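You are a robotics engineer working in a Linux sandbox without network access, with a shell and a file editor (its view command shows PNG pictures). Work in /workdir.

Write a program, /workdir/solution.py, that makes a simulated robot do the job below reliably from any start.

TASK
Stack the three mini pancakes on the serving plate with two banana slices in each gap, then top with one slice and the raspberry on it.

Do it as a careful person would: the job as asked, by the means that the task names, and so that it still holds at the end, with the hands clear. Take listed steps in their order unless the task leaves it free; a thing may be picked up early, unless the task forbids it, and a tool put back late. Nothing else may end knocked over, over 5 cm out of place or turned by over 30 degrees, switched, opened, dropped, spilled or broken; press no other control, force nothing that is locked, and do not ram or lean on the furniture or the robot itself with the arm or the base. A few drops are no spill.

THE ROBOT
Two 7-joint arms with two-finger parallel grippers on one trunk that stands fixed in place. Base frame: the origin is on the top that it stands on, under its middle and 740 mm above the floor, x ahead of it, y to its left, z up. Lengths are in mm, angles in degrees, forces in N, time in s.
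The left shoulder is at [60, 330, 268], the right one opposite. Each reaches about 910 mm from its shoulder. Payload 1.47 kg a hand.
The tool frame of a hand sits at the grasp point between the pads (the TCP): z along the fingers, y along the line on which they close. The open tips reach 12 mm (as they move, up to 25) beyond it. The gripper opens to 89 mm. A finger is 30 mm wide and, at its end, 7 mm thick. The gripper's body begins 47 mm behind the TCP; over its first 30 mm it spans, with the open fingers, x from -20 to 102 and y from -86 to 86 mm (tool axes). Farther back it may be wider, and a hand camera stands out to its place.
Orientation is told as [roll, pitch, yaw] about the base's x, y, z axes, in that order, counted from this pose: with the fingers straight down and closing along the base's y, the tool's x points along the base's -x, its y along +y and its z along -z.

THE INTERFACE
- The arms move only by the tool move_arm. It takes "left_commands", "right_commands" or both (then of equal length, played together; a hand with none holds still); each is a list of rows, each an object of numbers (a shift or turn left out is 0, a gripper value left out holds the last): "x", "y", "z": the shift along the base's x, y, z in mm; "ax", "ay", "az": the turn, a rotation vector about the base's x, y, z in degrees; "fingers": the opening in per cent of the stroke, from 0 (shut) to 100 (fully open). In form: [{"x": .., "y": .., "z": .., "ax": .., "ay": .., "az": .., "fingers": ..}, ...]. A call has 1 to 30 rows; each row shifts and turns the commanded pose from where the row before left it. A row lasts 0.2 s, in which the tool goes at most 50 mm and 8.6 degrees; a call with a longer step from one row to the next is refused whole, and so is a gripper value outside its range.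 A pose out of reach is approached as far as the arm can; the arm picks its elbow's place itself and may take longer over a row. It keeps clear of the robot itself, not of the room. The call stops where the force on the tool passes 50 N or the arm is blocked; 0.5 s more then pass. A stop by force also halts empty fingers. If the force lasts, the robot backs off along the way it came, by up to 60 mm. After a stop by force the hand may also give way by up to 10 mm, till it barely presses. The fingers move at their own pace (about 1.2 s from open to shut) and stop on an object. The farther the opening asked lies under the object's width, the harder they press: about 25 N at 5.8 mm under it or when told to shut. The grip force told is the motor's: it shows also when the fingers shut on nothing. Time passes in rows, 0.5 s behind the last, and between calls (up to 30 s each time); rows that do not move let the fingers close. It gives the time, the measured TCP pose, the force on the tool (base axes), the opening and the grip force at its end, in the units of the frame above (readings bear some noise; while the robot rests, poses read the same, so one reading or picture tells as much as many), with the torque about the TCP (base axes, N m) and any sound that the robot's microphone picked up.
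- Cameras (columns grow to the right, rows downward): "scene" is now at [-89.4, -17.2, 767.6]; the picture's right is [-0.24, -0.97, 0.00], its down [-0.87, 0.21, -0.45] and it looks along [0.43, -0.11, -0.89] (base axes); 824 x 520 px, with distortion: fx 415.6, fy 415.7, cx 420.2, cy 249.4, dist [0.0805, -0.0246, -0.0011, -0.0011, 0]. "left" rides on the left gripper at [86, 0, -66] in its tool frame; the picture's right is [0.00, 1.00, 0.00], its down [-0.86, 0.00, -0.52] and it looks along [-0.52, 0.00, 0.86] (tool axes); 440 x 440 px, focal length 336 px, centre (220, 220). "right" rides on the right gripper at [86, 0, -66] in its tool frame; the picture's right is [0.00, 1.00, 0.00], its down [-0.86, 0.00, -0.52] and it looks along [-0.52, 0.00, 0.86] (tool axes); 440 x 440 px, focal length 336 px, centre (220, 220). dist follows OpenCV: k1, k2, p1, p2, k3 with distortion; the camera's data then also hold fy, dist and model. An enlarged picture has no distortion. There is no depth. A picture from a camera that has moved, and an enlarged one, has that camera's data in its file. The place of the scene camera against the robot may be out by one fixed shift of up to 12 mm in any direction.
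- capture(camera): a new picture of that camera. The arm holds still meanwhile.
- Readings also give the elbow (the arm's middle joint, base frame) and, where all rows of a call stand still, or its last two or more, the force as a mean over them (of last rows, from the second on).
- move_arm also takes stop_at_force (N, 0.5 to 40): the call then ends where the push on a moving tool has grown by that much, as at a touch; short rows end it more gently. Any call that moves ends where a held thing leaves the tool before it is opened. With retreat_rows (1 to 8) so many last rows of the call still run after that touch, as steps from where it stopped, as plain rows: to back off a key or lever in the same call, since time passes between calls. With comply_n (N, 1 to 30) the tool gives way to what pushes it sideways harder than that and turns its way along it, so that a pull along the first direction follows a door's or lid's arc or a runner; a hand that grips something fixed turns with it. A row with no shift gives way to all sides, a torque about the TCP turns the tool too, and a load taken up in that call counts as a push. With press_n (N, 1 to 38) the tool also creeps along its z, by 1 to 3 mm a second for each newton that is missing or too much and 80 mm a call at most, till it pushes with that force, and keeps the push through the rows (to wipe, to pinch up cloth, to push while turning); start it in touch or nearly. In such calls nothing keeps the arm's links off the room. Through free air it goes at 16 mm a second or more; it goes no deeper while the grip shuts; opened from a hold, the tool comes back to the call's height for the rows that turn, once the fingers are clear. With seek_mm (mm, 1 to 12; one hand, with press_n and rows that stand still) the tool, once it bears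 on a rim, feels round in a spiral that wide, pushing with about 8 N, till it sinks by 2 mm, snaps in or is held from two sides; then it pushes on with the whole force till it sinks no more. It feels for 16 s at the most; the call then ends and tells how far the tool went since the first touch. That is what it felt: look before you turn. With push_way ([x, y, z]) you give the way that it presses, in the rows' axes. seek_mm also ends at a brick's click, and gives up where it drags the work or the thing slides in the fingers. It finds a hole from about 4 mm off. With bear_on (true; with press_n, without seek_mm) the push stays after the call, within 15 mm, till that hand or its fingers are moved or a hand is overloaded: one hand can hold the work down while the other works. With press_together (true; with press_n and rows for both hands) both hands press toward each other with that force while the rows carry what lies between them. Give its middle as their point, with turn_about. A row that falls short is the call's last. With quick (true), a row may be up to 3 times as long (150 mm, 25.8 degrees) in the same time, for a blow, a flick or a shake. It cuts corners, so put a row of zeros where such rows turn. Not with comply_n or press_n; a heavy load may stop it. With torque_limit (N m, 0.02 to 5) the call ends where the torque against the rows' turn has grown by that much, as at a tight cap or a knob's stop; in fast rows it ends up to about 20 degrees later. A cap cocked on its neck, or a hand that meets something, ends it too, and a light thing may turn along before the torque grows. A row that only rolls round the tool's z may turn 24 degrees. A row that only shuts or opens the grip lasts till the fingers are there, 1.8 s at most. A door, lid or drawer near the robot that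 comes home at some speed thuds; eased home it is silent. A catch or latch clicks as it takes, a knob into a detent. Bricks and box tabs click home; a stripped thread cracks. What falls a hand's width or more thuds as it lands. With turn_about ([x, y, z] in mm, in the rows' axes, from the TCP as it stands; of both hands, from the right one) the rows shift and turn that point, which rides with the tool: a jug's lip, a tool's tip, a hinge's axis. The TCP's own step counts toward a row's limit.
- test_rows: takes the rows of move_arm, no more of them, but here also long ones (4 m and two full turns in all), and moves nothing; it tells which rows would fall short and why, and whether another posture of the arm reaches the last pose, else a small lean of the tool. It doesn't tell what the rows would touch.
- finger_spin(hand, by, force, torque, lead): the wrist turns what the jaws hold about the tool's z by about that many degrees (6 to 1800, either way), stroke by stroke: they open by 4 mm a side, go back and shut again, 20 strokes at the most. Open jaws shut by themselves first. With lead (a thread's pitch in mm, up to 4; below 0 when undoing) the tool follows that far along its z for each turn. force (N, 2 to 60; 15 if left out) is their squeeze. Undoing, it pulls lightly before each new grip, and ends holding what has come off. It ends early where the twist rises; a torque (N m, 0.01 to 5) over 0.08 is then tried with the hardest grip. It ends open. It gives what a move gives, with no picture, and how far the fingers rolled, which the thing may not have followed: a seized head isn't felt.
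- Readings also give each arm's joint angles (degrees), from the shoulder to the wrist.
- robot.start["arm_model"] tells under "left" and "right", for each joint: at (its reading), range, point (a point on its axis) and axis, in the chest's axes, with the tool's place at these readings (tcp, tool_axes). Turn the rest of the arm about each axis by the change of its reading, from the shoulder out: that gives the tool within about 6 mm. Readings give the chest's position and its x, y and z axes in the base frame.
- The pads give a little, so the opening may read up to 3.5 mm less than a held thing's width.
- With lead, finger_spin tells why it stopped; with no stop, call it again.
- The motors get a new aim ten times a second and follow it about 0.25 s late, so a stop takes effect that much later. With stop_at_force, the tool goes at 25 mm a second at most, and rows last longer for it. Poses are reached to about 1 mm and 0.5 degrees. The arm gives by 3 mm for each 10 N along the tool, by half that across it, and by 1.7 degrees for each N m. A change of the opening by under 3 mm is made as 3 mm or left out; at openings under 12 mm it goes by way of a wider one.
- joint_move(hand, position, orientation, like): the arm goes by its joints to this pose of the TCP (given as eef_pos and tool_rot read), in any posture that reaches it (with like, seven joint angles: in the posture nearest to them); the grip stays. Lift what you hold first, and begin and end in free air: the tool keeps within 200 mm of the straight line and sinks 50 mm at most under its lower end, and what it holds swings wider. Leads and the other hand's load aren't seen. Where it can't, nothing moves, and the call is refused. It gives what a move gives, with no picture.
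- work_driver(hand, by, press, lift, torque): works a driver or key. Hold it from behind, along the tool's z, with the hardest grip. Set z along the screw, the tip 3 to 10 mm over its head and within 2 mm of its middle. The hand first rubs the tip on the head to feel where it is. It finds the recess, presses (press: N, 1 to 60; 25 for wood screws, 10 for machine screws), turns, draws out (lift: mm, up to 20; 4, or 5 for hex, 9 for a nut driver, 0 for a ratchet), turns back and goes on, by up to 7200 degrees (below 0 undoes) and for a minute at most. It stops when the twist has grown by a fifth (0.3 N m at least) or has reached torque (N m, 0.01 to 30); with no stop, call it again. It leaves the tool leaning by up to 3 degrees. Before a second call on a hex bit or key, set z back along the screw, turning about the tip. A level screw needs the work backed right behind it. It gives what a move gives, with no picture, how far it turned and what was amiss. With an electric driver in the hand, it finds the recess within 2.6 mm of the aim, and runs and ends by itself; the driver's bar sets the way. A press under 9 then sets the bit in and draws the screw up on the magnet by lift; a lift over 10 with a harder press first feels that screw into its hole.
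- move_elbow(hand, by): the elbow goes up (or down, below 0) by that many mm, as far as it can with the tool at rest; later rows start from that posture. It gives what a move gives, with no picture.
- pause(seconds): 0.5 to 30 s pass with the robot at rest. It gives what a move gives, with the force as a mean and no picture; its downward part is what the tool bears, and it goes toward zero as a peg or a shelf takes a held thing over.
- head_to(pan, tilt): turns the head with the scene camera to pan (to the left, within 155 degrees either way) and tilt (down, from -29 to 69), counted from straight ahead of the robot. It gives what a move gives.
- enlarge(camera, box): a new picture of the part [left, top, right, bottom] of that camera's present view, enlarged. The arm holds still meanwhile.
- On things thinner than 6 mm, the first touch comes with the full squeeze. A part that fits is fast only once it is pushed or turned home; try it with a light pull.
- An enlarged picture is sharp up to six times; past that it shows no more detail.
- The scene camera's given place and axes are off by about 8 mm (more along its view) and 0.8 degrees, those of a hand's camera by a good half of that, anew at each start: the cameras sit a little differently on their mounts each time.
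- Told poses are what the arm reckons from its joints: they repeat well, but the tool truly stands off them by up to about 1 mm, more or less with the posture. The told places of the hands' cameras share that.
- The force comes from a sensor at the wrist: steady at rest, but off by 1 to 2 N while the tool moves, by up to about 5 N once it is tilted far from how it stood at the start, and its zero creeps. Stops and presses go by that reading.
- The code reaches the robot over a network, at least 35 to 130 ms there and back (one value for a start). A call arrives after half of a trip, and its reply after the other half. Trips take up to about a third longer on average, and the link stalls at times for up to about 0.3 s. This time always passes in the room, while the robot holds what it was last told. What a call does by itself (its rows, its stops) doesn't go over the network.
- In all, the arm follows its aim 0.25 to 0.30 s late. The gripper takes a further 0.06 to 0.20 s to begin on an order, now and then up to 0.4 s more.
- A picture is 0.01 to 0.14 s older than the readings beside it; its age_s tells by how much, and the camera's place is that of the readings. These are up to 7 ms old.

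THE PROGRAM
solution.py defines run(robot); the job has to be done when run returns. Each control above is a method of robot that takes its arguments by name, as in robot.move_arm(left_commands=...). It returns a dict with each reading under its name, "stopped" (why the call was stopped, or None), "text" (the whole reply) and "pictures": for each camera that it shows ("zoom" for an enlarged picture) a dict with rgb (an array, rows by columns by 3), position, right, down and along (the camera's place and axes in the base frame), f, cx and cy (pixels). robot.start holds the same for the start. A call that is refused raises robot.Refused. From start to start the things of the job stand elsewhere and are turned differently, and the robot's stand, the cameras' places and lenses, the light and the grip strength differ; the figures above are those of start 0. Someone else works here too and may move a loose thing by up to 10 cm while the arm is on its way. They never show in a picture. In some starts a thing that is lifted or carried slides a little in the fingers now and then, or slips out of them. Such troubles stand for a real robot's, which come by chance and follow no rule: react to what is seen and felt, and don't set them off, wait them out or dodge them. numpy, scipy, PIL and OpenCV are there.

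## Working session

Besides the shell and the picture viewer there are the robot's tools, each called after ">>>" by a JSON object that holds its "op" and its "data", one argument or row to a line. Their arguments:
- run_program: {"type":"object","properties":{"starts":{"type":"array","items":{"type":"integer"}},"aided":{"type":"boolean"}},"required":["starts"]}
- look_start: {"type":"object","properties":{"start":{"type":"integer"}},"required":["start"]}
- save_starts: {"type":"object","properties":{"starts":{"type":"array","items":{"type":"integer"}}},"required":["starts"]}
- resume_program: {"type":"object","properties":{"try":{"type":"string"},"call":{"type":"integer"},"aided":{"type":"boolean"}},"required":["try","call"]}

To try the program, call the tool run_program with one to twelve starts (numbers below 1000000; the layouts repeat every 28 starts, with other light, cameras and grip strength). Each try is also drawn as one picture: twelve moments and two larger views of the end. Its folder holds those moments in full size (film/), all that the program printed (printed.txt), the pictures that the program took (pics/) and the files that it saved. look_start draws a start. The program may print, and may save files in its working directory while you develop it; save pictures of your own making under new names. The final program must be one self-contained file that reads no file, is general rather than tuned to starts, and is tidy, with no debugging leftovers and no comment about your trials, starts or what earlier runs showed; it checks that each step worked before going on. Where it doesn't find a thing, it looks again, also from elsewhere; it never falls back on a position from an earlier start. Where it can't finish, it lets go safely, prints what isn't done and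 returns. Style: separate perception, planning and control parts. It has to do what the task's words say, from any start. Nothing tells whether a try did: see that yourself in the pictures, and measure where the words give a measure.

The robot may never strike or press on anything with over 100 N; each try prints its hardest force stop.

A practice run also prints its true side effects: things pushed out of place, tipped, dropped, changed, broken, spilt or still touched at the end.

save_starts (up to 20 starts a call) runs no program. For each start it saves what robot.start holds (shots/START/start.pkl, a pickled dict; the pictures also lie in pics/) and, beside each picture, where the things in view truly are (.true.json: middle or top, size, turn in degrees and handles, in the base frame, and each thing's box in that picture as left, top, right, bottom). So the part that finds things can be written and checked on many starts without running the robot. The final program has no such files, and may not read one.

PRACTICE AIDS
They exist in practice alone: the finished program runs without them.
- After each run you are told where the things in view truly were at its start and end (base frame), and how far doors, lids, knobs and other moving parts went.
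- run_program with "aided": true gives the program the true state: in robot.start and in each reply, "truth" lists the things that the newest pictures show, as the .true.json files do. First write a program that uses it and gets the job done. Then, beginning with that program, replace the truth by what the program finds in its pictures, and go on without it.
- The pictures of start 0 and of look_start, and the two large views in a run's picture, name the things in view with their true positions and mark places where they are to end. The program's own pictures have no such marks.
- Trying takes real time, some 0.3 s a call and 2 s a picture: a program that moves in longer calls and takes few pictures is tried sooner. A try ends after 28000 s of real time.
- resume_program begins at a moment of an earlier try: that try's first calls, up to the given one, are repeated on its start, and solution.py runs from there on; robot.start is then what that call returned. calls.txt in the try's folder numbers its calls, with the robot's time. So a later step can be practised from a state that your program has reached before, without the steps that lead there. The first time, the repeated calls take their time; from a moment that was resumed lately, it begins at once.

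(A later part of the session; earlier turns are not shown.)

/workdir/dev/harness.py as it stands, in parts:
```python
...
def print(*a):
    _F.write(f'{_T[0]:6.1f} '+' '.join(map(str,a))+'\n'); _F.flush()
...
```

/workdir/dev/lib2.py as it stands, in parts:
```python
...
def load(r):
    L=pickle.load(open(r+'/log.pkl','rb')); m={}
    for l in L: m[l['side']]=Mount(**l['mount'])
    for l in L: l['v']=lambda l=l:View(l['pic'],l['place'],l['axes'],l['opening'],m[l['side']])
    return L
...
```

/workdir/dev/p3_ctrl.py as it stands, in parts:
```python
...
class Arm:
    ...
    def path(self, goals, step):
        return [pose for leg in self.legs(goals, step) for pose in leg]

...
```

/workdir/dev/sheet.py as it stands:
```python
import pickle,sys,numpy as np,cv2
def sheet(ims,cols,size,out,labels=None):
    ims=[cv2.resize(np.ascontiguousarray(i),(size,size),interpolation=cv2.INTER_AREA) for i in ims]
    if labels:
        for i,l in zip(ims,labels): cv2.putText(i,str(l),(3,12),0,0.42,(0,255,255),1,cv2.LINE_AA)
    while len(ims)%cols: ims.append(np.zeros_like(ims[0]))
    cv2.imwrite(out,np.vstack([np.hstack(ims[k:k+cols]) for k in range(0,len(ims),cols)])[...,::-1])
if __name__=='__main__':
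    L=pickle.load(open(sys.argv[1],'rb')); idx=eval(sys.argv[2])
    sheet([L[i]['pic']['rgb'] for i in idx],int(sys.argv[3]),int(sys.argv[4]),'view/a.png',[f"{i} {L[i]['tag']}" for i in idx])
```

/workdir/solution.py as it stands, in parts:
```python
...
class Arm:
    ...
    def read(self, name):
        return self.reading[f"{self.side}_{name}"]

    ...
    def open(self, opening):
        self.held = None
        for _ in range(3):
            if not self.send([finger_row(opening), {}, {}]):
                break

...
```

```bash
cd /workdir && sed -n 1180,1560p solution.py
```

```text
    def feel(self, opening):
        """Closes to that opening; gives the mean grip force, or None if the fingers didn't stay there."""
        forces = []
        for row in (finger_row(opening), {}, {}):
            stopped = self.send([row])
            forces.append(self.read("finger_force"))
            if stopped or forces[-1] > HARD_FORCE or abs(self.read("opening") - opening) > 1.5:
                return None
        return float(np.mean(forces))

    def close_on(self, kind):
        """Closes step by step till the thing is held, but only one step past the first touch.
        Gives the grip force, or None if nothing is touched."""
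        opening, touched = kind.width + 2 * GRIP_STEP, False
        for _ in range(16):
            force = self.feel(opening)
            if force is None:
                opening += GRIP_STEP * (self.read("finger_force") > HARD_FORCE)
            elif touched or force >= HOLDING_FORCE[kind]:
                return force
            else:
                opening, touched = opening - GRIP_STEP, force >= FELT_FORCE
            self.send([finger_row(opening + 4.5)])
        return None

    def grip(self, kind, other_poses):
        """Takes hold of the thing between the fingers; tells whether it is felt. While the pads
        only catch a high spot of its rim, they try again from the other poses."""
        force = self.close_on(kind)
        for pose in other_poses:
            if force is None or force >= HOLDING_FORCE[kind]:
                break
            self.open(kind.width + NARROW_MARGIN)
            self.lower(pose)
            force = self.close_on(kind)
        return force is not None and force >= FELT_FORCE

    def look(self):
        picture = self.call("capture", camera=self.side)["pictures"][self.side]
        return View(picture, self.pose.place, self.axes, self.read("opening"), self.mount)


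def finger_row(opening):
    return {"fingers": 100.0 * float(np.clip(opening / STROKE, 0.0, 1.0))}


# ======================================================================================
# The job
# ======================================================================================

# Sweeps over the table, as (x, y's to either side of the middle, z, the camera's turn to the outside, tilt).
SWEEPS = [(320, (60, 250, 440), 320, 0, -15), (310, (90, 270, 470), 280, 35, -5), (330, (40, 220, 420), 350, -30, 0)]
# Looks at one point, as (the hand's twist against the arm, its tilt, the camera's distance).
CALIBRATION_LOOKS = [(0, -15, 330), (-80, -5, 250), (-30, 15, 250), (0, -15, 190), (80, -5, 250), (40, 0, 190)]
TOP_LOOK = (0, -15, 220)
STACK_LOOK = (-60, 5, 180)
SIDE_LOOKS = [(-60, 25, 180), (60, 25, 180)]
PLATE_VIEW_HEIGHT = 140.0   # from here on, the plate's rim shows round a held thing
MOST_STEPS = 90


class Job:
    """Builds the stack one thing at a time, and looks at the result of each step."""

    def __init__(self, robot):
        self.arms = [Arm(robot, side) for side in ("left", "right")]
        self.scene = None
        self.sweeps = cycle(SWEEPS)
        self.pair_line = 0.0
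        self.stack_checked = True
        self.expected = False

    @property
    def target(self):
        return next_target(self.scene, self.pair_line)

    def run(self):
        for _ in range(MOST_STEPS):
            try:
                if self.scene is None:
                    self.prepare()
                elif self.arm.held:
                    self.set_aside()
                elif not self.stack_checked:
                    self.inspect()
                elif self.target:
                    self.advance()
                else:
                    break
            except Setback as setback:
                print(f"Looking again: {setback}.")

    def finish(self):
        """Lets go, clears the hands and tells how far the job is."""
        for action in [self.let_go] + [arm.park for arm in self.arms]:
            try:
                action()
            except Setback as setback:
                print(f"While clearing the hands: {setback}.")
        if self.scene is None:
            print("Not done: the board and the plate weren't found, and nothing is stacked.")
        elif self.target:
            lacking = ", ".join(f"{self.scene.missing(kind)} x {kind.name}" for kind in (PANCAKE, SLICE, BERRY))
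            print(f"Not done: the stack still lacks {lacking}.")
        elif not self.stack_checked:
            print("Not done: the last look at the stack is missing.")
        else:
            print("Done: the stack is complete.")

    # ---- looking

    def use(self, arm):
        """Makes room for the arm, and straightens it if it was blocked or has wound itself up."""
        for other in self.arms:
            if other is not arm or arm.blocked or arm.swivel > 60.0:
                other.park()
        self.arm = arm

    def sweep(self):
        """Views of the whole table, each time from other places; as a list for each arm."""
        x, ys, z, turn, tilt = next(self.sweeps)
        middle = self.scene.board.centre[1] if self.scene else 0.0
        ys = sorted((middle + side * y for y in ys for side in (-1, 1)), key=abs)
        views = {}
        for arm in self.arms:
            self.use(arm)
            poses = [Pose(np.array([x, y, z], float), turn * arm.outward, tilt) for y in ys if y * arm.outward >= 0]
            views[arm] = [view for view in (self.look_from([pose]) for pose in poses) if view]
        return views

    def look_from(self, poses):
        """A view from the first of the poses that the arm reaches, if any."""
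        for pose in poses:
            way = over_the_top(self.arm.pose, pose)
            if self.arm.reaches(way):
                try:
                    self.arm.move(*way, opening=STROKE)
                    return self.arm.look()
                except Setback:
                    self.arm.park()
        return None

    def look_at(self, point, looks):
        """The views of the point that the arm in use gets."""
        views = [self.look_from(view_options(self.scene, self.arm.base, point, *look)[:10]) for look in looks]
        return [view for view in views if view]

    def look_down(self, point):
        """A view of the point from above: by the arm in use, else by either arm from its rest pose."""
        for arm in [self.arm] + sorted(self.arms, key=lambda arm: apart(arm.base, point)):
            self.use(arm)
            for view in self.look_at(point, [TOP_LOOK]):
                return view
            arm.park()
        raise Setback("no hand gets a view of the place")

    def prepare(self):
        """Finds the plate, sets both cameras right by it, and finds the board and the food."""
        for arm in self.arms:
            arm.withdraw()
        swept = self.sweep()
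        views = sum(swept.values(), [])
        plate = find_plate(views)
        if plate is None:
            raise Setback("the plate isn't in view")
        for arm in self.arms[::-1]:
            self.use(arm)
            close = self.look_at(plate.centre + UP * PLATE.height / 2, CALIBRATION_LOOKS)
            if len(close) < 3:
                raise Setback(f"the {arm.side} hand gets too few views of the plate")
            mount, match = calibrate(close, plate)
            if match.support < 0.75:
                raise Setback(f"the {arm.side} camera's views of the plate don't agree")
            arm.mount, plate = mount, match.thing
            for view in swept[arm]:
                view.mount = mount
        board = find_board(views)
        if board is None:
            raise Setback("the board isn't in view")
        self.scene = Scene(board, plate, [arm.base for arm in self.arms])
        take_in(self.scene, views)
        self.pair_line = pair_direction(self.scene)

    def search(self, kind):
        """Looks over the whole table for a thing of that kind."""
        take_in(self.scene, sum(self.sweep().values(), []))
        if next_thing(self.scene, kind) is None:
            self.stack_checked = False
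            raise Setback(f"no {kind.name} is in view")

    def examine(self, thing):
        """Looks at a thing from close by. Gives it as it truly lies, or what lies on it, and a view from above."""
        scene = self.scene
        for _ in range(3):
            aim = thing.centre
            views = [self.look_down(aim)]
            take_in(scene, views)
            near = [other for other in scene.loose if other.kind is thing.kind and apart(other.centre, aim) < 120.0]
            if not near:
                raise Setback(f"the {thing.kind.name} is no longer there")
            thing = min(near, key=lambda other: apart(other.centre, aim))
            if apart(thing.centre, aim) < 35.0:
                break
        if lies_plainly(views[0], scene, thing):
            return thing, views[0]
        views += self.look_at(thing.centre, SIDE_LOOKS)
        heap = [thing] + scene.touching(thing, -4.0)
        found = [match.thing for match in (locate(views, scene, other) for other in heap) if match.support >= SEEN]
        scene.loose = [other for other in scene.loose if other not in heap]
        for other in sorted(found, key=lambda other: other.centre[2]):
            scene.note(other)
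        if not found:
            raise Setback(f"what looked like a {thing.kind.name} doesn't from close by")
        return scene.loose[-1], views[0]

    def inspect(self):
        """Looks at the plate and the stack, and at what lies round them."""
        scene = self.scene
        for _ in range(3):
            aim = (self.target if self.target else scene.stacked[-1]).centre
            views = [self.look_down(aim)]
            moved = follow_plate(scene, views)
            if moved is None:
                moved = follow_plate(scene, sum(self.sweep().values(), []))
            if moved is None:
                raise Setback("the plate isn't in view")
            if moved < 10.0:
                break
        views += self.look_at(aim, [STACK_LOOK])
        review_stack(scene, views, self.target if self.expected else None)
        take_in(scene, views[:1])
        self.stack_checked, self.expected = True, False

    # ---- moving things

    def advance(self):
        """Brings the next thing onto the stack. What leans or is in the way is laid on a free place instead."""
        scene, target = self.scene, self.target
        if next_thing(scene, target.kind) is None:
            self.search(target.kind)
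        thing = next_thing(scene, target.kind)
        try:
            self.use(best_arm(scene, self.arms, thing, target))
            thing, view = self.examine(thing)
            ready = thing.kind is target.kind and thing.lean == 0 and not scene.on_plate(thing)
            transfer = ready and self.plan(thing, target)
            self.take(transfer or self.plan_aside(thing), thing, view)
        except Setback:
            scene.troubles.append(thing.centre)
            raise
        if transfer:
            self.stack()

    def plan(self, thing, target):
        """A way to bring the thing to the target that an arm reaches; after trouble, another one."""
        options = transfers(self.scene, self.arms, thing, target)
        skipped = 5 * self.scene.trouble(thing) % max(len(options), 1)
        for transfer in options[skipped:] + options[:skipped]:
            self.use(transfer.arm)
            above = viewing_pose(transfer.place, in_hand(thing, transfer.pick))
            if self.arm.reaches(over_the_top(self.arm.pose, transfer.pick)
                                + [transfer.pick.shifted(UP * LIFT), above, transfer.place]):
                return transfer
        return None

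    def plan_aside(self, thing):
        """A way to lay the thing flat nearby; if it does lie flat, to where either arm gets at it."""
        bases = self.scene.posts if thing.lean == 0 else [self.arm.base]
        transfer = self.plan(thing, free_spot(self.scene, thing, bases))
        if transfer is None:
            self.scene.wanted_free += [other.centre for other in self.scene.touching(thing, 25.0)]
            raise Setback(f"the hand can't get at the {thing.kind.name}")
        return transfer

    def take(self, transfer, thing, top_view):
        arm, scene, pick = self.arm, self.scene, transfer.pick
        arm.move(*over_the_top(arm.pose, pick.shifted(UP * HOVER)), opening=transfer.opening)
        if not behind_stack(scene, thing.centre, arm.pose):
            view = arm.look()
            if has_moved(view, thing):
                raise Setback(f"the {thing.kind.name} isn't where it was")
            correction = fit_level([top_view, view], thing, 4.0).thing.centre - thing.centre
            thing.centre, pick = thing.centre + correction, pick.shifted(correction)
        arm.settle(pick.shifted(UP * (thing.top - thing.bottom + 6.0)))
        if arm.lower(pick) > 2.5:
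            raise Setback(f"the fingers met something beside the {thing.kind.name}")
        if not arm.grip(thing.kind, turned_picks(scene, thing, pick)):
            arm.open(transfer.opening)
            raise Setback(f"the fingers don't feel the {thing.kind.name}")
        arm.held = in_hand(thing, arm.pose)
        scene.loose.remove(thing)
        self.stack_checked = False
        lifted = arm.pose.shifted(UP * LIFT)
        self.carry(lambda: [lifted], 15.0)

    def carry(self, way, step):
        """Moves the held thing along `way()`, and makes sure that it is still held. Gives the view there."""
        for _ in range(3):
            try:
                self.arm.move(*way(), step=step)
            except Setback:
                self.check_hold()
            else:
                return self.check_hold()
        raise Setback(f"the {self.arm.side} arm doesn't get on")

    def check_hold(self):
        arm = self.arm
        view, kind = arm.look(), arm.held.kind
        if fit_held(view, arm.held).support < SURE and arm.grip_force(4) < FELT_FORCE:
            below = lying(kind, arm.pose.place, BOARD_TOP)
            arm.open(kind.width + NARROW_MARGIN)
            self.scene.note(below)
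            take_in(self.scene, [self.look_down(below.centre)])
            raise Setback(f"the {kind.name} isn't in the hand")
        return view

    def bring(self, target, height=0.0):
        """Carries the held thing to where the camera sees the target. Gives the placing pose and the view."""
        arm = self.arm
        for _, place in place_options(self.scene, arm.base, arm.held, target)[:12]:
            above = viewing_pose(place, arm.held, height)
            if arm.reaches([above, place]):
                return place, self.carry(
                    lambda: skimming(self.scene, [arm.pose] + arm.path([above], 25.0), arm.held), 35.0)
        raise Setback(f"the hand can't get the {arm.held.kind.name} to its place")

    def set_down(self, place):
        arm = self.arm
        self.carry(lambda: [place.shifted(UP * (HOVER + 10))], 20.0)
        arm.settle(place.shifted(UP * 24.0))
        if arm.lower(place) > 8.0:
            raise Setback(f"the {arm.held.kind.name} met something above its place")
        arm.open(arm.held.kind.width + NARROW_MARGIN)
        arm.move(place.shifted(UP * (HOVER + 10)), step=20.0)

    def stack(self):
        """Sets the held thing onto the stack, once the camera shows that where it should be."""
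        scene, arm = self.scene, self.arm
        self.expected = True
        for _ in range(3):
            place, view = self.bring(self.target, 0.0 if scene.layers else PLATE_VIEW_HEIGHT)
            if any(still_there(view, thing) for thing in scene.stacked[:-4:-1] or [scene.plate]):
                return self.set_down(place)
            _, view = self.bring(self.target, PLATE_VIEW_HEIGHT + 100.0)
            if (follow_plate(scene, [view]) or 0.0) <= 3.0:
                break
        raise Setback("the stack isn't as it was")

    def set_aside(self):
        """Lays the held thing flat on a free place of the board."""
        arm = self.arm
        self.expected = False
        target = free_spot(self.scene, carried(arm.held, arm.pose), [arm.base])
        try:
            self.set_down(self.bring(target)[0])
            self.scene.note(target)
        finally:
            self.let_go()

    def let_go(self):
        """Lowers what the hand still holds till it touches something, and opens."""
        arm = self.arm
        if arm.held:
            thing = carried(arm.held, arm.pose)
            arm.lower(arm.pose.shifted(UP * (float(self.scene.ground(thing.centre)) + SET_GAP - thing.bottom)))
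            arm.open(thing.kind.width + NARROW_MARGIN)


def run(robot):
    job = Job(robot)
    try:
        job.run()
    finally:
        job.finish()
```

```bash
cd /workdir && cat build.sh; for f in dev/p0_head.py dev/p1_see.py dev/p2_plan.py dev/p3_ctrl.py dev/p4_job.py; do echo "== $f"; head -3 $f | cat -A | cut -c1-60; echo ...; tail -3 $f | cat -A | cut -c1-60; done
```

```text
#!/bin/sh
cd /workdir/dev && cat p0_head.py p1_see.py p2_plan.py p3_ctrl.py p4_job.py "$@" > ../solution.py && python3 -m py_compile ../solution.py && wc -l ../solution.py
== dev/p0_head.py
"""Stacks three mini pancakes with banana slices between the
$
Lengths are in mm, angles in degrees, forces in N; places ar
...
            for radius, z in ((28, -47), (55, -100), (60, -1
    return np.vstack([link_points(opening), camera, body])$
$
== dev/p1_see.py
$
# ==========================================================
# Perception$
...
        if kept:$
            scene.layers.append(kept)$
            return$
== dev/p2_plan.py
$
# ==========================================================
# Planning$
...
    marks = np.linspace(0, effort[-1], max(int(np.ceil(effor
    return [pose_at(share) for share in np.interp(marks, eff
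$
== dev/p3_ctrl.py
$
$
# ==========================================================
...
$
def finger_row(opening):$
    return {"fingers": 100.0 * float(np.clip(opening / STROK
== dev/p4_job.py
$
$
# ==========================================================
...
        job.run()$
    finally:$
        job.finish()$
```

```bash
cd /workdir && python3 - <<'E'
import re
parts=['p0_head','p1_see','p2_plan','p3_ctrl','p4_job']
for i,p in enumerate(parts):
    f=f'dev/{p}.py'
    s=open(f).read().strip('\n')+'\n'
    if i: s='\n\n'+s
    open(f,'w').write(s)
E
./build.sh && grep -n -B3 '^# =====' solution.py | head -60; grep -nE 'truth|open\(.*\.(txt|png|json|pkl)|pickle|import os|harness|fault' solution.py; md5sum solution.py
```

```text
1555 ../solution.py
15-UP = np.array([0.0, 0.0, 1.0])
16-
17-
18:# ======================================================================================
19-# The things, the room and the hand's geometry
20:# ======================================================================================
--
277-    return np.vstack([link_points(opening), camera, body])
278-
279-
280:# ======================================================================================
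281-# Perception
282:# ======================================================================================
--
746-            return
747-
748-
749:# ======================================================================================
750-# Planning
751:# ======================================================================================
--
1026-    return [pose_at(share) for share in np.interp(marks, effort, shares)] + [goal]
1027-
1028-
1029:# ======================================================================================
1030-# Control
1031:# ======================================================================================
--
1223-    return {"fingers": 100.0 * float(np.clip(opening / STROKE, 0.0, 1.0))}
1224-
1225-
1226:# ======================================================================================
1227-# The job
1228:# ======================================================================================
65:    normal: np.ndarray = field(default_factory=UP.copy)
111:    loose: list = field(default_factory=list)
112:    layers: list = field(default_factory=list)
113:    troubles: list = field(default_factory=list)    # places at which taking a thing went wrong
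114:    wanted_free: list = field(default_factory=list)  # places at which a thing blocks its neighbour
301:    white: np.ndarray = field(default_factory=lambda: np.zeros(3))
956:    return min(in_the_way or [thing for thing in scene.loose if thing.kind is kind], default=None,
4c0a822e162e8e3b55904fc16d37d3b8  solution.py
```

>>> {"op": "run_program", "data": {
  "starts": [1001,1014,1027,1040,1053,1066,1079,1092,1105,1118,1131,1144],
  "aided": false
}}

```text
start 1001: the program ran to its end; ended at 658 s after 533 calls; force stops 0; side effects: none; picture: runs/030_start1001/film.png
truly, at the start (base frame, mm): mini pancake middle [274.0, 167.0, 20.0], turned -29.0 degrees; mini pancake middle [342.0, 268.0, 20.0], turned 164.0 degrees; mini pancake middle [432.0, 135.0, 20.0], turned 121.0 degrees; banana slice middle [437.0, -471.0, 19.0], turned 122.0 degrees; banana slice middle [367.0, -392.0, 19.0], turned 157.0 degrees; banana slice middle [383.0, -549.0, 19.0], turned 12.0 degrees; banana slice middle [260.0, -496.0, 19.0], turned -33.0 degrees; banana slice middle [268.0, -556.0, 19.0], turned -73.0 degrees; raspberry middle [434.0, -424.0, 23.0], turned 76.0 degrees; serving plate middle [339.0, -135.0, 21.0], turned 115.0 degrees; recipe card middle [576.0, -136.0, 133.0], turned -90.0 degrees; plating board middle [333.0, -132.0, 7.0], turned -90.0 degrees
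truly, at the end (base frame, mm): mini pancake middle [338.0, -134.0, 25.0], turned -55.0 degrees; mini pancake middle [337.0, -134.0, 66.0], turned 126.0 degrees; mini pancake middle [338.0, -134.0, 45.0], turned 94.0 degrees; banana slice middle [325.0, -143.0, 35.0], turned -129.0 degrees; banana slice middle [324.0, -143.0, 56.0], turned 87.0 degrees; banana slice middle [337.0, -134.0, 77.0], turned 17.0 degrees; raspberry middle [338.0, -135.0, 91.0], turned 169.0 degrees; serving plate middle [339.0, -135.0, 21.0], turned 115.0 degrees
Looking again: the pancake isn't where it was.
Looking again: the banana slice is no longer there.
Done: the stack is complete.

start 1014: the program ran to its end; ended at 615 s after 512 calls; force stops 0; side effects: none; picture: runs/030_start1014/film.png
truly, at the start (base frame, mm): mini pancake middle [189.0, 193.0, 20.0], turned -7.0 degrees; mini pancake middle [300.0, 184.0, 20.0], turned 75.0 degrees; mini pancake middle [272.0, 297.0, 20.0], turned -82.0 degrees; banana slice middle [216.0, 28.0, 19.0], turned 128.0 degrees; banana slice middle [327.0, -282.0, 19.0], turned 56.0 degrees; banana slice middle [192.0, -413.0, 19.0], turned 168.0 degrees; banana slice middle [209.0, -305.0, 19.0], turned 95.0 degrees; banana slice middle [377.0, -336.0, 19.0], turned -93.0 degrees; raspberry middle [288.0, -459.0, 23.0], turned -90.0 degrees; serving plate middle [245.0, -110.0, 21.0], turned -90.0 degrees; recipe card middle [508.0, -30.0, 133.0], turned -91.0 degrees; plating board middle [270.0, -50.0, 7.0], turned -90.0 degrees
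truly, at the end (base frame, mm): mini pancake middle [245.0, -109.0, 45.0], turned -10.0 degrees; mini pancake middle [246.0, -109.0, 25.0], turned 34.0 degrees; mini pancake middle [243.0, -110.0, 66.0], turned -146.0 degrees; banana slice middle [236.0, -121.0, 35.0], turned 110.0 degrees; banana slice middle [243.0, -110.0, 77.0], turned -87.0 degrees; banana slice middle [234.0, -121.0, 56.0], turned 14.0 degrees; raspberry middle [243.0, -110.0, 91.0], turned -18.0 degrees; serving plate middle [245.0, -110.0, 21.0], turned -90.0 degrees
Looking again: the banana slice is no longer there.
Done: the stack is complete.

start 1027: the program ran to its end; ended at 568 s after 495 calls; force stops 0; side effects: none; picture: runs/030_start1027/film.png
truly, at the start (base frame, mm): mini pancake middle [184.0, 183.0, 20.0], turned 125.0 degrees; mini pancake middle [340.0, 224.0, 20.0], turned -9.0 degrees; mini pancake middle [202.0, 273.0, 20.0], turned 107.0 degrees; banana slice middle [206.0, -49.0, 19.0], turned 97.0 degrees; banana slice middle [334.0, -340.0, 19.0], turned -7.0 degrees; banana slice middle [191.0, -449.0, 19.0], turned -61.0 degrees; banana slice middle [350.0, -499.0, 19.0], turned 152.0 degrees; banana slice middle [324.0, -394.0, 19.0], turned -160.0 degrees; raspberry middle [257.0, -531.0, 23.0], turned -109.0 degrees; serving plate middle [235.0, -198.0, 21.0], turned 106.0 degrees; recipe card middle [525.0, -189.0, 133.0], turned -92.0 degrees; plating board middle [274.0, -110.0, 7.0], turned -89.0 degrees
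truly, at the end (base frame, mm): mini pancake middle [234.0, -199.0, 25.0], turned -179.0 degrees; mini pancake middle [233.0, -200.0, 45.0], turned -34.0 degrees; mini pancake middle [233.0, -200.0, 66.0], turned 136.0 degrees; banana slice middle [222.0, -210.0, 56.0], turned 16.0 degrees; serving plate middle [235.0, -198.0, 21.0], turned 106.0 degrees
Done: the stack is complete.

start 1040: the program ran to its end; ended at 614 s after 503 calls; force stops 0; side effects: none; picture: runs/030_start1040/film.png
truly, at the start (base frame, mm): mini pancake middle [184.0, 82.0, 20.0], turned 87.0 degrees; mini pancake middle [331.0, 187.0, 20.0], turned 173.0 degrees; mini pancake middle [221.0, 242.0, 20.0], turned -79.0 degrees; banana slice middle [218.0, -573.0, 19.0], turned -102.0 degrees; banana slice middle [346.0, -444.0, 19.0], turned 177.0 degrees; banana slice middle [360.0, -589.0, 19.0], turned 8.0 degrees; banana slice middle [230.0, -448.0, 19.0], turned -92.0 degrees; banana slice middle [309.0, -505.0, 19.0], turned -84.0 degrees; raspberry middle [232.0, -490.0, 23.0], turned -45.0 degrees; serving plate middle [261.0, -148.0, 21.0], turned 48.0 degrees; recipe card middle [524.0, -247.0, 133.0], turned -89.0 degrees; plating board middle [266.0, -170.0, 7.0], turned -89.0 degrees
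truly, at the end (base frame, mm): mini pancake middle [259.0, -148.0, 25.0], turned 52.0 degrees; mini pancake middle [260.0, -149.0, 45.0], turned 153.0 degrees; mini pancake middle [262.0, -150.0, 66.0], turned -93.0 degrees; banana slice middle [250.0, -159.0, 56.0], turned -10.0 degrees; banana slice middle [261.0, -149.0, 77.0], turned 97.0 degrees; banana slice middle [249.0, -160.0, 35.0], turned -5.0 degrees; raspberry middle [260.0, -151.0, 91.0], turned 45.0 degrees; serving plate middle [261.0, -148.0, 21.0], turned 48.0 degrees; recipe card middle [524.0, -247.0, 133.0], turned -89.0 degrees
Looking again: the banana slice isn't where it was.
Done: the stack is complete.

start 1053: the program ran to its end; ended at 651 s after 610 calls; force stops 0; side effects: none; picture: runs/030_start1053/film.png
truly, at the start (base frame, mm): mini pancake middle [216.0, -3.0, 20.0], turned -38.0 degrees; mini pancake middle [189.0, 134.0, 20.0], turned 55.0 degrees; mini pancake middle [231.0, 333.0, 20.0], turned -163.0 degrees; banana slice middle [346.0, -499.0, 19.0], turned -178.0 degrees; banana slice middle [235.0, -485.0, 19.0], turned -61.0 degrees; banana slice middle [304.0, -451.0, 19.0], turned -128.0 degrees; banana slice middle [195.0, -339.0, 19.0], turned 125.0 degrees; banana slice middle [321.0, -325.0, 19.0], turned 44.0 degrees; raspberry middle [373.0, -401.0, 23.0], turned 100.0 degrees; serving plate middle [249.0, -184.0, 21.0], turned 5.0 degrees; recipe card middle [528.0, -38.0, 133.0], turned -90.0 degrees; plating board middle [269.0, -91.0, 7.0], turned -88.0 degrees
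truly, at the end (base frame, mm): mini pancake middle [248.0, -184.0, 25.0], turned -81.0 degrees; mini pancake middle [248.0, -184.0, 66.0], turned 18.0 degrees; mini pancake middle [248.0, -184.0, 45.0], turned -179.0 degrees; banana slice middle [247.0, -185.0, 77.0], turned -111.0 degrees; raspberry middle [247.0, -186.0, 91.0], turned -162.0 degrees; serving plate middle [249.0, -184.0, 21.0], turned 5.0 degrees
Looking again: the pancake isn't where it was.
Done: the stack is complete.

start 1066: the program ran to its end; ended at 670 s after 573 calls; force stops 0; side effects: none; picture: runs/030_start1066/film.png
truly, at the start (base frame, mm): mini pancake middle [219.0, 58.0, 20.0], turned 151.0 degrees; mini pancake middle [317.0, 180.0, 20.0], turned -120.0 degrees; mini pancake middle [257.0, 313.0, 20.0], turned 81.0 degrees; banana slice middle [370.0, -341.0, 19.0], turned 175.0 degrees; banana slice middle [363.0, -499.0, 19.0], turned 58.0 degrees; banana slice middle [284.0, -538.0, 12.0], turned -28.0 degrees; banana slice middle [220.0, -462.0, 19.0], turned -65.0 degrees; raspberry middle [271.0, -484.0, 23.0], turned 77.0 degrees; serving plate middle [312.0, -171.0, 21.0], turned 11.0 degrees; recipe card middle [528.0, -95.0, 133.0], turned -91.0 degrees; plating board middle [286.0, -98.0, 7.0], turned -90.0 degrees
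truly, at the end (base frame, mm): mini pancake middle [312.0, -171.0, 25.0], turned 117.0 degrees; mini pancake middle [313.0, -171.0, 45.0], turned -163.0 degrees; mini pancake middle [312.0, -170.0, 66.0], turned 27.0 degrees; banana slice middle [301.0, -179.0, 35.0], turned 160.0 degrees; banana slice middle [299.0, -178.0, 56.0], turned 126.0 degrees; banana slice middle [313.0, -171.0, 77.0], turned 82.0 degrees; raspberry middle [311.0, -171.0, 91.0], turned 146.0 degrees; serving plate middle [312.0, -171.0, 21.0], turned 11.0 degrees
Done: the stack is complete.

start 1079: the program ran to its end; ended at 538 s after 481 calls; force stops 0; side effects: none; picture: runs/030_start1079/film.png
truly, at the start (base frame, mm): mini pancake middle [233.0, 160.0, 20.0], turned 20.0 degrees; mini pancake middle [413.0, 177.0, 20.0], turned -176.0 degrees; mini pancake middle [296.0, 337.0, 20.0], turned 16.0 degrees; banana slice middle [333.0, -326.0, 19.0], turned -88.0 degrees; banana slice middle [418.0, -289.0, 19.0], turned -155.0 degrees; banana slice middle [247.0, -102.0, 19.0], turned 19.0 degrees; banana slice middle [265.0, -292.0, 19.0], turned -166.0 degrees; banana slice middle [284.0, -428.0, 19.0], turned 6.0 degrees; raspberry middle [292.0, -508.0, 8.0], turned 20.0 degrees; serving plate middle [374.0, -133.0, 21.0], turned 93.0 degrees; recipe card middle [580.0, -61.0, 133.0], turned -89.0 degrees; plating board middle [321.0, -54.0, 7.0], turned -89.0 degrees
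truly, at the end (base frame, mm): mini pancake middle [373.0, -133.0, 45.0], turned 13.0 degrees; mini pancake middle [374.0, -132.0, 25.0], turned -180.0 degrees; mini pancake middle [373.0, -133.0, 66.0], turned -35.0 degrees; banana slice middle [363.0, -141.0, 56.0], turned -59.0 degrees; banana slice middle [362.0, -140.0, 35.0], turned 177.0 degrees; banana slice middle [373.0, -134.0, 77.0], turned 55.0 degrees; raspberry middle [375.0, -134.0, 90.0], turned 129.0 degrees; serving plate middle [374.0, -133.0, 21.0], turned 93.0 degrees
Done: the stack is complete.

start 1092: the program ran to its end; ended at 702 s after 607 calls; force stops 0; side effects: none; picture: runs/030_start1092/film.png
truly, at the start (base frame, mm): mini pancake middle [231.0, 299.0, 17.0], turned -166.0 degrees; mini pancake middle [185.0, -48.0, 20.0], turned -20.0 degrees; mini pancake middle [340.0, 224.0, 20.0], turned -108.0 degrees; banana slice middle [185.0, -489.0, 19.0], turned 24.0 degrees; banana slice middle [324.0, -374.0, 19.0], turned 0.0 degrees; banana slice middle [361.0, -539.0, 19.0], turned 9.0 degrees; banana slice middle [195.0, -396.0, 19.0], turned -13.0 degrees; banana slice middle [219.0, -536.0, 19.0], turned -164.0 degrees; raspberry middle [269.0, -468.0, 23.0], turned 123.0 degrees; serving plate middle [247.0, -198.0, 21.0], turned -90.0 degrees; recipe card middle [525.0, -78.0, 133.0], turned -91.0 degrees; plating board middle [271.0, -138.0, 7.0], turned -90.0 degrees
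truly, at the end (base frame, mm): mini pancake middle [245.0, -198.0, 66.0], turned -126.0 degrees; mini pancake middle [247.0, -197.0, 25.0], turned -52.0 degrees; mini pancake middle [246.0, -197.0, 45.0], turned -135.0 degrees; banana slice middle [259.0, -189.0, 56.0], turned 115.0 degrees; banana slice middle [246.0, -197.0, 77.0], turned 101.0 degrees; banana slice middle [234.0, -206.0, 56.0], turned -78.0 degrees; raspberry middle [243.0, -199.0, 91.0], turned -162.0 degrees; serving plate middle [247.0, -198.0, 21.0], turned -90.0 degrees
Looking again: the fingers met something beside the pancake.
Done: the stack is complete.

start 1105: the program ran to its end; ended at 500 s after 460 calls; force stops 0; side effects: none; picture: runs/030_start1105/film.png
truly, at the start (base frame, mm): mini pancake middle [219.0, -41.0, 20.0], turned -77.0 degrees; mini pancake middle [200.0, 89.0, 20.0], turned -88.0 degrees; mini pancake middle [234.0, 288.0, 20.0], turned -166.0 degrees; banana slice middle [259.0, -533.0, 19.0], turned -17.0 degrees; banana slice middle [341.0, -341.0, 19.0], turned 92.0 degrees; banana slice middle [205.0, -513.0, 19.0], turned 123.0 degrees; banana slice middle [213.0, -308.0, 19.0], turned -151.0 degrees; banana slice middle [348.0, -475.0, 19.0], turned -11.0 degrees; raspberry middle [307.0, -384.0, 23.0], turned -82.0 degrees; serving plate middle [245.0, -178.0, 21.0], turned -88.0 degrees; recipe card middle [526.0, -44.0, 133.0], turned -91.0 degrees; plating board middle [268.0, -117.0, 7.0], turned -88.0 degrees
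truly, at the end (base frame, mm): mini pancake middle [244.0, -179.0, 25.0], turned -93.0 degrees; mini pancake middle [245.0, -180.0, 45.0], turned -118.0 degrees; mini pancake middle [246.0, -178.0, 66.0], turned -162.0 degrees; banana slice middle [245.0, -178.0, 77.0], turned 66.0 degrees; banana slice middle [233.0, -190.0, 35.0], turned 100.0 degrees; raspberry middle [244.0, -179.0, 91.0], turned -30.0 degrees; serving plate middle [245.0, -178.0, 21.0], turned -88.0 degrees
Done: the stack is complete.

start 1118: the program ran to its end; ended at 677 s after 594 calls; force stops 0; side effects: none; picture: runs/030_start1118/film.png
truly, at the start (base frame, mm): mini pancake middle [223.0, 92.0, 20.0], turned 54.0 degrees; mini pancake middle [207.0, -35.0, 20.0], turned 137.0 degrees; mini pancake middle [259.0, 271.0, 20.0], turned -156.0 degrees; banana slice middle [193.0, -511.0, 19.0], turned 50.0 degrees; banana slice middle [386.0, -375.0, 19.0], turned -5.0 degrees; banana slice middle [338.0, -463.0, 19.0], turned 159.0 degrees; banana slice middle [232.0, -342.0, 19.0], turned 152.0 degrees; raspberry middle [327.0, -391.0, 23.0], turned 70.0 degrees; serving plate middle [263.0, -193.0, 21.0], turned -98.0 degrees; recipe card middle [530.0, -91.0, 133.0], turned -91.0 degrees; plating board middle [277.0, -148.0, 7.0], turned -89.0 degrees
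truly, at the end (base frame, mm): mini pancake middle [265.0, -195.0, 45.0], turned 22.0 degrees; mini pancake middle [264.0, -193.0, 25.0], turned 94.0 degrees; mini pancake middle [264.0, -194.0, 66.0], turned -145.0 degrees; banana slice middle [265.0, -195.0, 77.0], turned 115.0 degrees; banana slice middle [253.0, -203.0, 35.0], turned 90.0 degrees; raspberry middle [264.0, -196.0, 91.0], turned 115.0 degrees; serving plate middle [263.0, -193.0, 21.0], turned -98.0 degrees
Looking again: the banana slice is no longer there.
Done: the stack is complete.

start 1131: the program ran to its end; ended at 768 s after 658 calls; force stops 0; side effects: none; picture: runs/030_start1131/film.png
truly, at the start (base frame, mm): mini pancake middle [219.0, 50.0, 20.0], turned -64.0 degrees; mini pancake middle [318.0, 274.0, 20.0], turned 147.0 degrees; mini pancake middle [226.0, 141.0, 20.0], turned 156.0 degrees; banana slice middle [366.0, -356.0, 19.0], turned 37.0 degrees; banana slice middle [209.0, -493.0, 19.0], turned -169.0 degrees; banana slice middle [281.0, -500.0, 19.0], turned 96.0 degrees; raspberry middle [319.0, -391.0, 23.0], turned 90.0 degrees; serving plate middle [317.0, -173.0, 21.0], turned -97.0 degrees; recipe card middle [526.0, -86.0, 133.0], turned -90.0 degrees; plating board middle [266.0, -80.0, 7.0], turned -90.0 degrees
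truly, at the end (base frame, mm): mini pancake middle [317.0, -173.0, 25.0], turned -102.0 degrees; mini pancake middle [317.0, -173.0, 45.0], turned 88.0 degrees; mini pancake middle [317.0, -174.0, 66.0], turned 141.0 degrees; banana slice middle [305.0, -182.0, 35.0], turned 75.0 degrees; banana slice middle [317.0, -175.0, 77.0], turned -100.0 degrees; banana slice middle [305.0, -181.0, 56.0], turned 153.0 degrees; raspberry middle [316.0, -176.0, 91.0], turned 136.0 degrees; serving plate middle [317.0, -173.0, 21.0], turned -97.0 degrees
Looking again: the pancake isn't where it was.
Looking again: the fingers don't feel the pancake.
Done: the stack is complete.

start 1144: the program ran to its end; ended at 657 s after 581 calls; force stops 0; side effects: none; picture: runs/030_start1144/film.png
truly, at the start (base frame, mm): mini pancake middle [201.0, 15.0, 20.0], turned 104.0 degrees; mini pancake middle [343.0, 268.0, 20.0], turned -39.0 degrees; mini pancake middle [231.0, 290.0, 20.0], turned -28.0 degrees; banana slice middle [317.0, -344.0, 19.0], turned -64.0 degrees; banana slice middle [379.0, -436.0, 19.0], turned 101.0 degrees; banana slice middle [324.0, -472.0, 19.0], turned 81.0 degrees; banana slice middle [261.0, -329.0, 19.0], turned 90.0 degrees; raspberry middle [188.0, -209.0, 23.0], turned -114.0 degrees; serving plate middle [321.0, -130.0, 21.0], turned 93.0 degrees; recipe card middle [526.0, -86.0, 133.0], turned -90.0 degrees; plating board middle [279.0, -102.0, 7.0], turned -91.0 degrees
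truly, at the end (base frame, mm): mini pancake middle [321.0, -130.0, 25.0], turned 108.0 degrees; mini pancake middle [320.0, -131.0, 45.0], turned -74.0 degrees; mini pancake middle [320.0, -132.0, 66.0], turned -70.0 degrees; banana slice middle [320.0, -133.0, 77.0], turned -156.0 degrees; banana slice middle [308.0, -141.0, 56.0], turned 147.0 degrees; banana slice middle [307.0, -140.0, 35.0], turned 116.0 degrees; raspberry middle [319.0, -134.0, 91.0], turned -139.0 degrees; serving plate middle [321.0, -130.0, 21.0], turned 93.0 degrees
Looking again: the banana slice isn't where it was.
Done: the stack is complete.
```

View /workdir/runs/030_start1027/film.png

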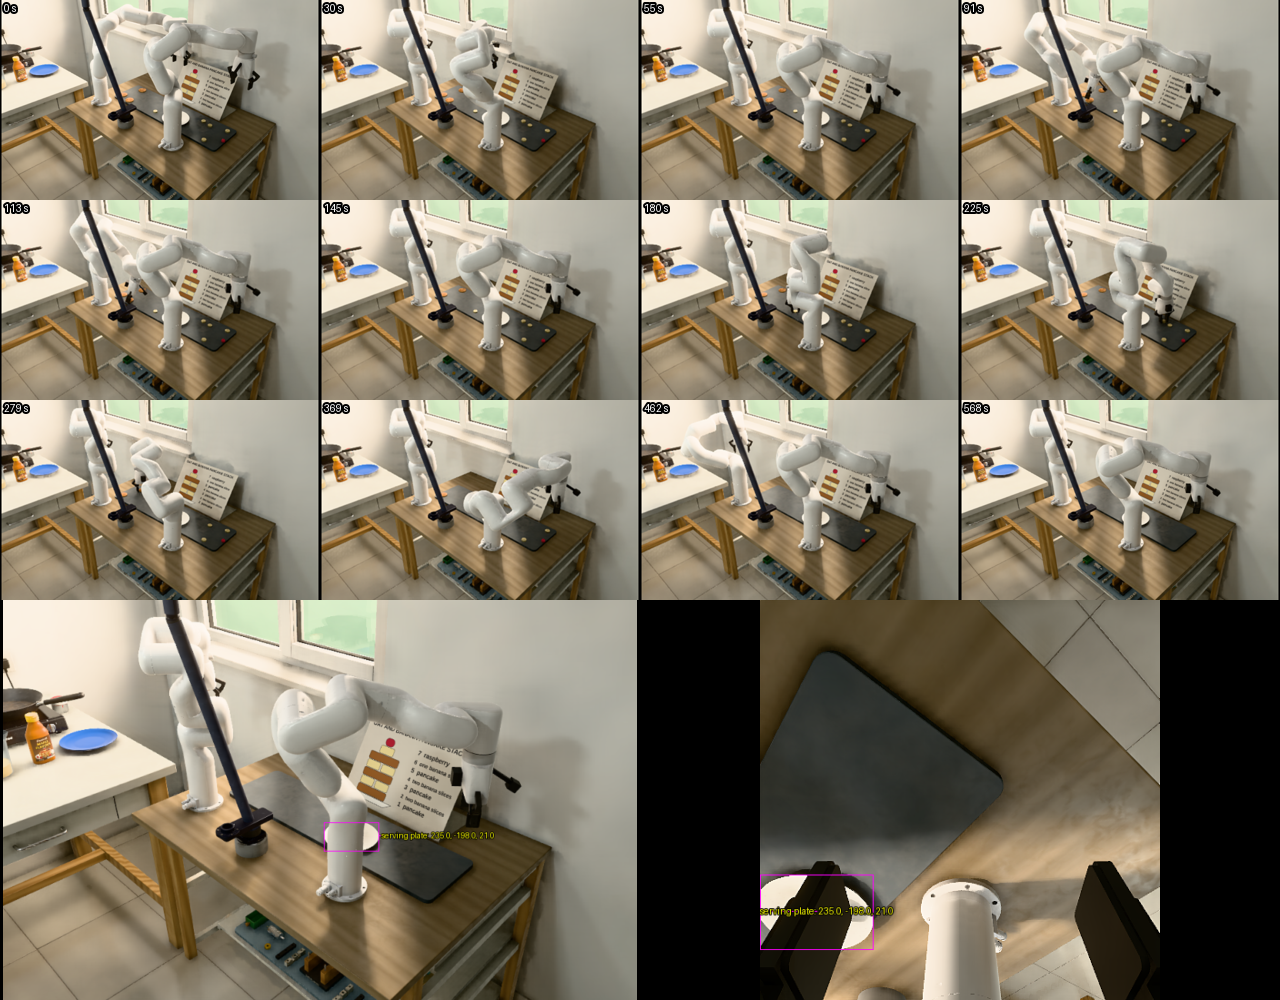

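```bash
cd /workdir && ls runs/030_start1027 runs/030_start1027/film; ls runs/030_start1027/pics | tail -6; cat dev/show.py
```

```text
runs/030_start1027:
calls.txt
film
film.png
pics
printed.txt
solution.py

runs/030_start1027/film:
00_0s.png
01_30s.png
02_55s.png
03_91s.png
04_113s.png
05_145s.png
06_180s.png
07_225s.png
08_279s.png
09_369s.png
10_462s.png
11_568s.png
528_right.json
528_right.png
536_right.json
536_right.png
539_right.json
539_right.png
import sys,pickle; sys.path.insert(0,'/workdir/dev')
from sheet import sheet
L=pickle.load(open(sys.argv[1]+'/log.pkl','rb')); idx=list(eval(sys.argv[2]))
sheet([L[i]['pic']['rgb'] for i in idx],int(sys.argv[3]),int(sys.argv[4]),'/workdir/view/a.png',[f"{i} {L[i]['side'][0]} {L[i]['tag'][-24:]}" for i in idx])
```

```bash
cd /workdir && cat > dev/ends.py <<'E'
import sys,glob,os
from PIL import Image, ImageDraw
runs=sorted(glob.glob(f'/workdir/runs/{sys.argv[1]}_start*'))
S=330; cols=4
sheet=Image.new('RGB',(cols*S,((len(runs)+cols-1)//cols)*S))
for i,r in enumerate(runs):
    p=sorted(glob.glob(r+'/pics/*.png'),key=lambda f:int(os.path.basename(f).split('_')[0]))[-1]
    im=Image.open(p).convert('RGB').crop((100,30,340,270)).resize((S,S),Image.LANCZOS)
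    ImageDraw.Draw(im).text((4,4),r.split('start')[-1]+' '+os.path.basename(p),fill=(255,255,0))
    sheet.paste(im,((i%cols)*S,(i//cols)*S))
sheet.save('/workdir/view/ends.png')
E
python3 dev/ends.py 030
```

```text
(no output)
```

View /workdir/view/ends.png

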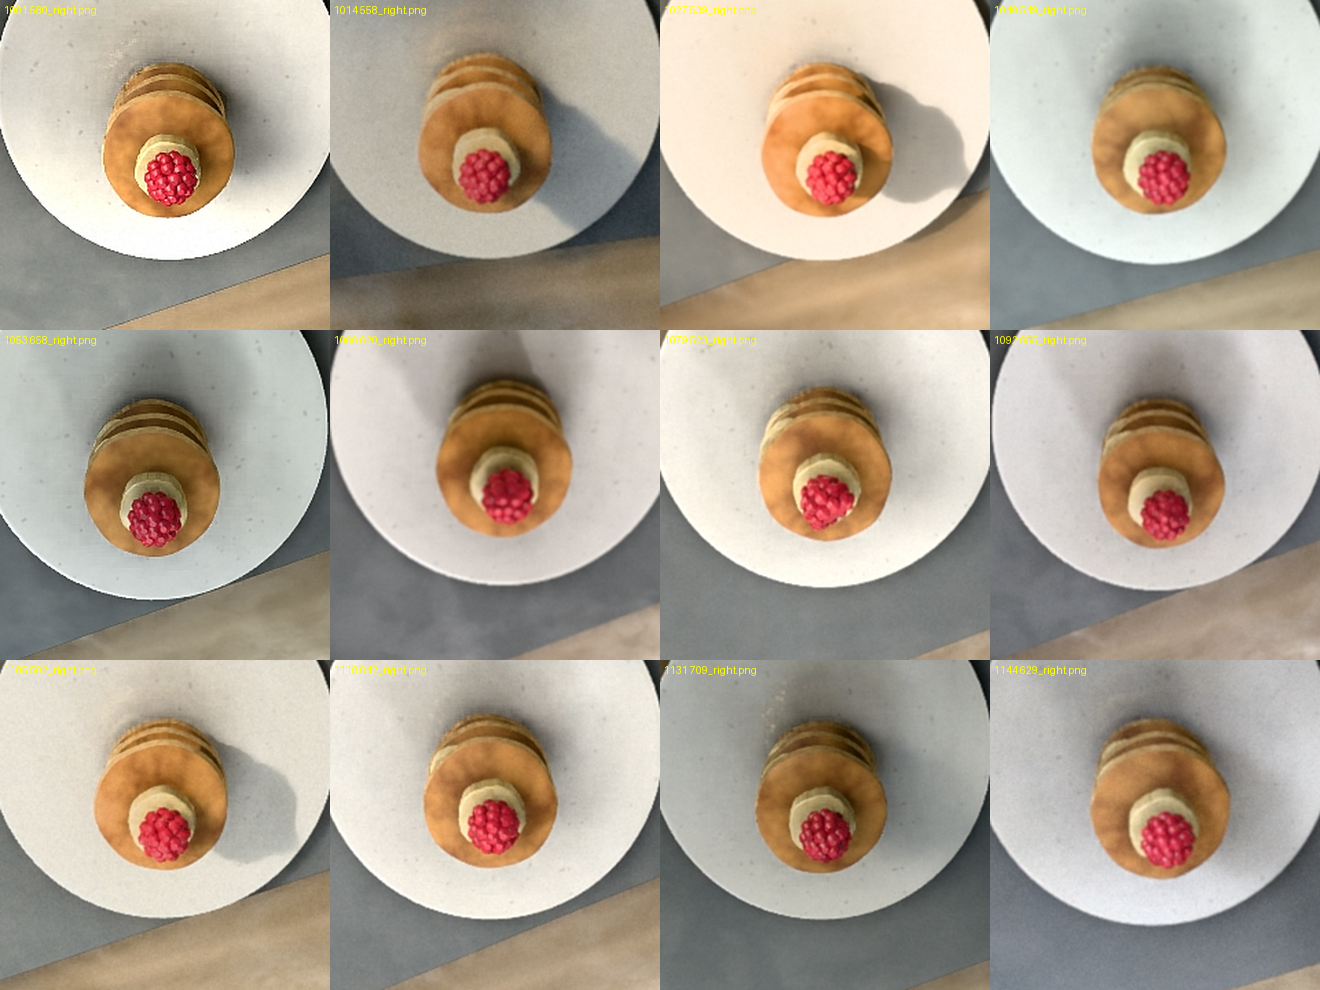

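```bash
cd /workdir && sed -n '100,125p' runs/030_start1131/calls.txt | cut -c1-260; cat runs/030_start1131/pics/709_right.json; ls runs/030_start1131/pics | wc -l
```

```text
100 125.6 s move_arm
101 128.9 s move_arm
102 130.3 s move_arm
103 131.6 s move_arm
104 131.7 s test_rows
105 133.2 s move_arm
106 133.3 s capture
107 133.4 s test_rows
108 136.3 s move_arm
109 136.4 s capture
110 137.3 s test_rows
111 139.3 s move_arm
112 139.4 s capture
113 140.3 s test_rows
114 143.6 s move_arm
115 143.7 s capture
116 144.8 s move_arm
117 145.6 s move_arm
118 146.5 s move_arm
119 148.7 s move_arm
120 150.0 s move_arm
121 150.8 s move_arm
122 151.7 s move_arm
123 153.1 s move_arm
124 154.3 s move_arm
125 155.2 s move_arm
{"position": [387.8, -214.4, 253.3], "right": [-0.4798, -0.8774, -0.0021], "down": [-0.7066, 0.3849, 0.5939], "along": [-0.5202, 0.2864, -0.8046], "f": 335.6, "cx": 220.0, "cy": 220.0, "age_s": 0.03}184
```

```bash
cd /workdir && cat > dev/gaps.py <<'E'
import sys,glob,os,json,numpy as np
from PIL import Image, ImageDraw
runs=sorted(glob.glob(f'/workdir/runs/{sys.argv[1]}_start*'))
S=220; cols=6
sheet=Image.new('RGB',(cols*S,((2*len(runs)+cols-1)//cols)*S))
def aim(f):
    d=json.load(open(f[:-4]+'.json'))
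    # the ray past the fingers, in camera axes
    ray=np.array([-0.36,0,0.933]); dn=ray@np.array([-0.86,0,-0.52]); al=ray@np.array([-0.52,0,0.86])
    v=dn*np.array(d['down'])+al*np.array(d['along'])
    return np.array(d['position'])+180*v/np.linalg.norm(v)
for i,r in enumerate(runs):
    ps=sorted(glob.glob(r+'/pics/*.png'),key=lambda f:int(os.path.basename(f).split('_')[0]))
    ps=[p for p in ps if 'scene' not in p]
    end=aim(ps[-1])
    for k,dz in enumerate((56,35)):
        c=[p for p in ps if np.linalg.norm((aim(p)-end)[:2])<22 and abs(aim(p)[2]-(end[2]-dz))<2.5]
        j=2*i+k
        if not c: print(r,k,'none'); continue
        im=Image.open(c[-1]).convert('RGB').crop((110,45,330,265))
        ImageDraw.Draw(im).text((4,4),r.split('start')[-1]+f' gap{k+1} '+os.path.basename(c[-1]),fill=(200,0,0))
        sheet.paste(im,((j%cols)*S,(j//cols)*S))
sheet.save('/workdir/view/gaps.png')
E
python3 dev/gaps.py 030
```

```text
(no output)
```

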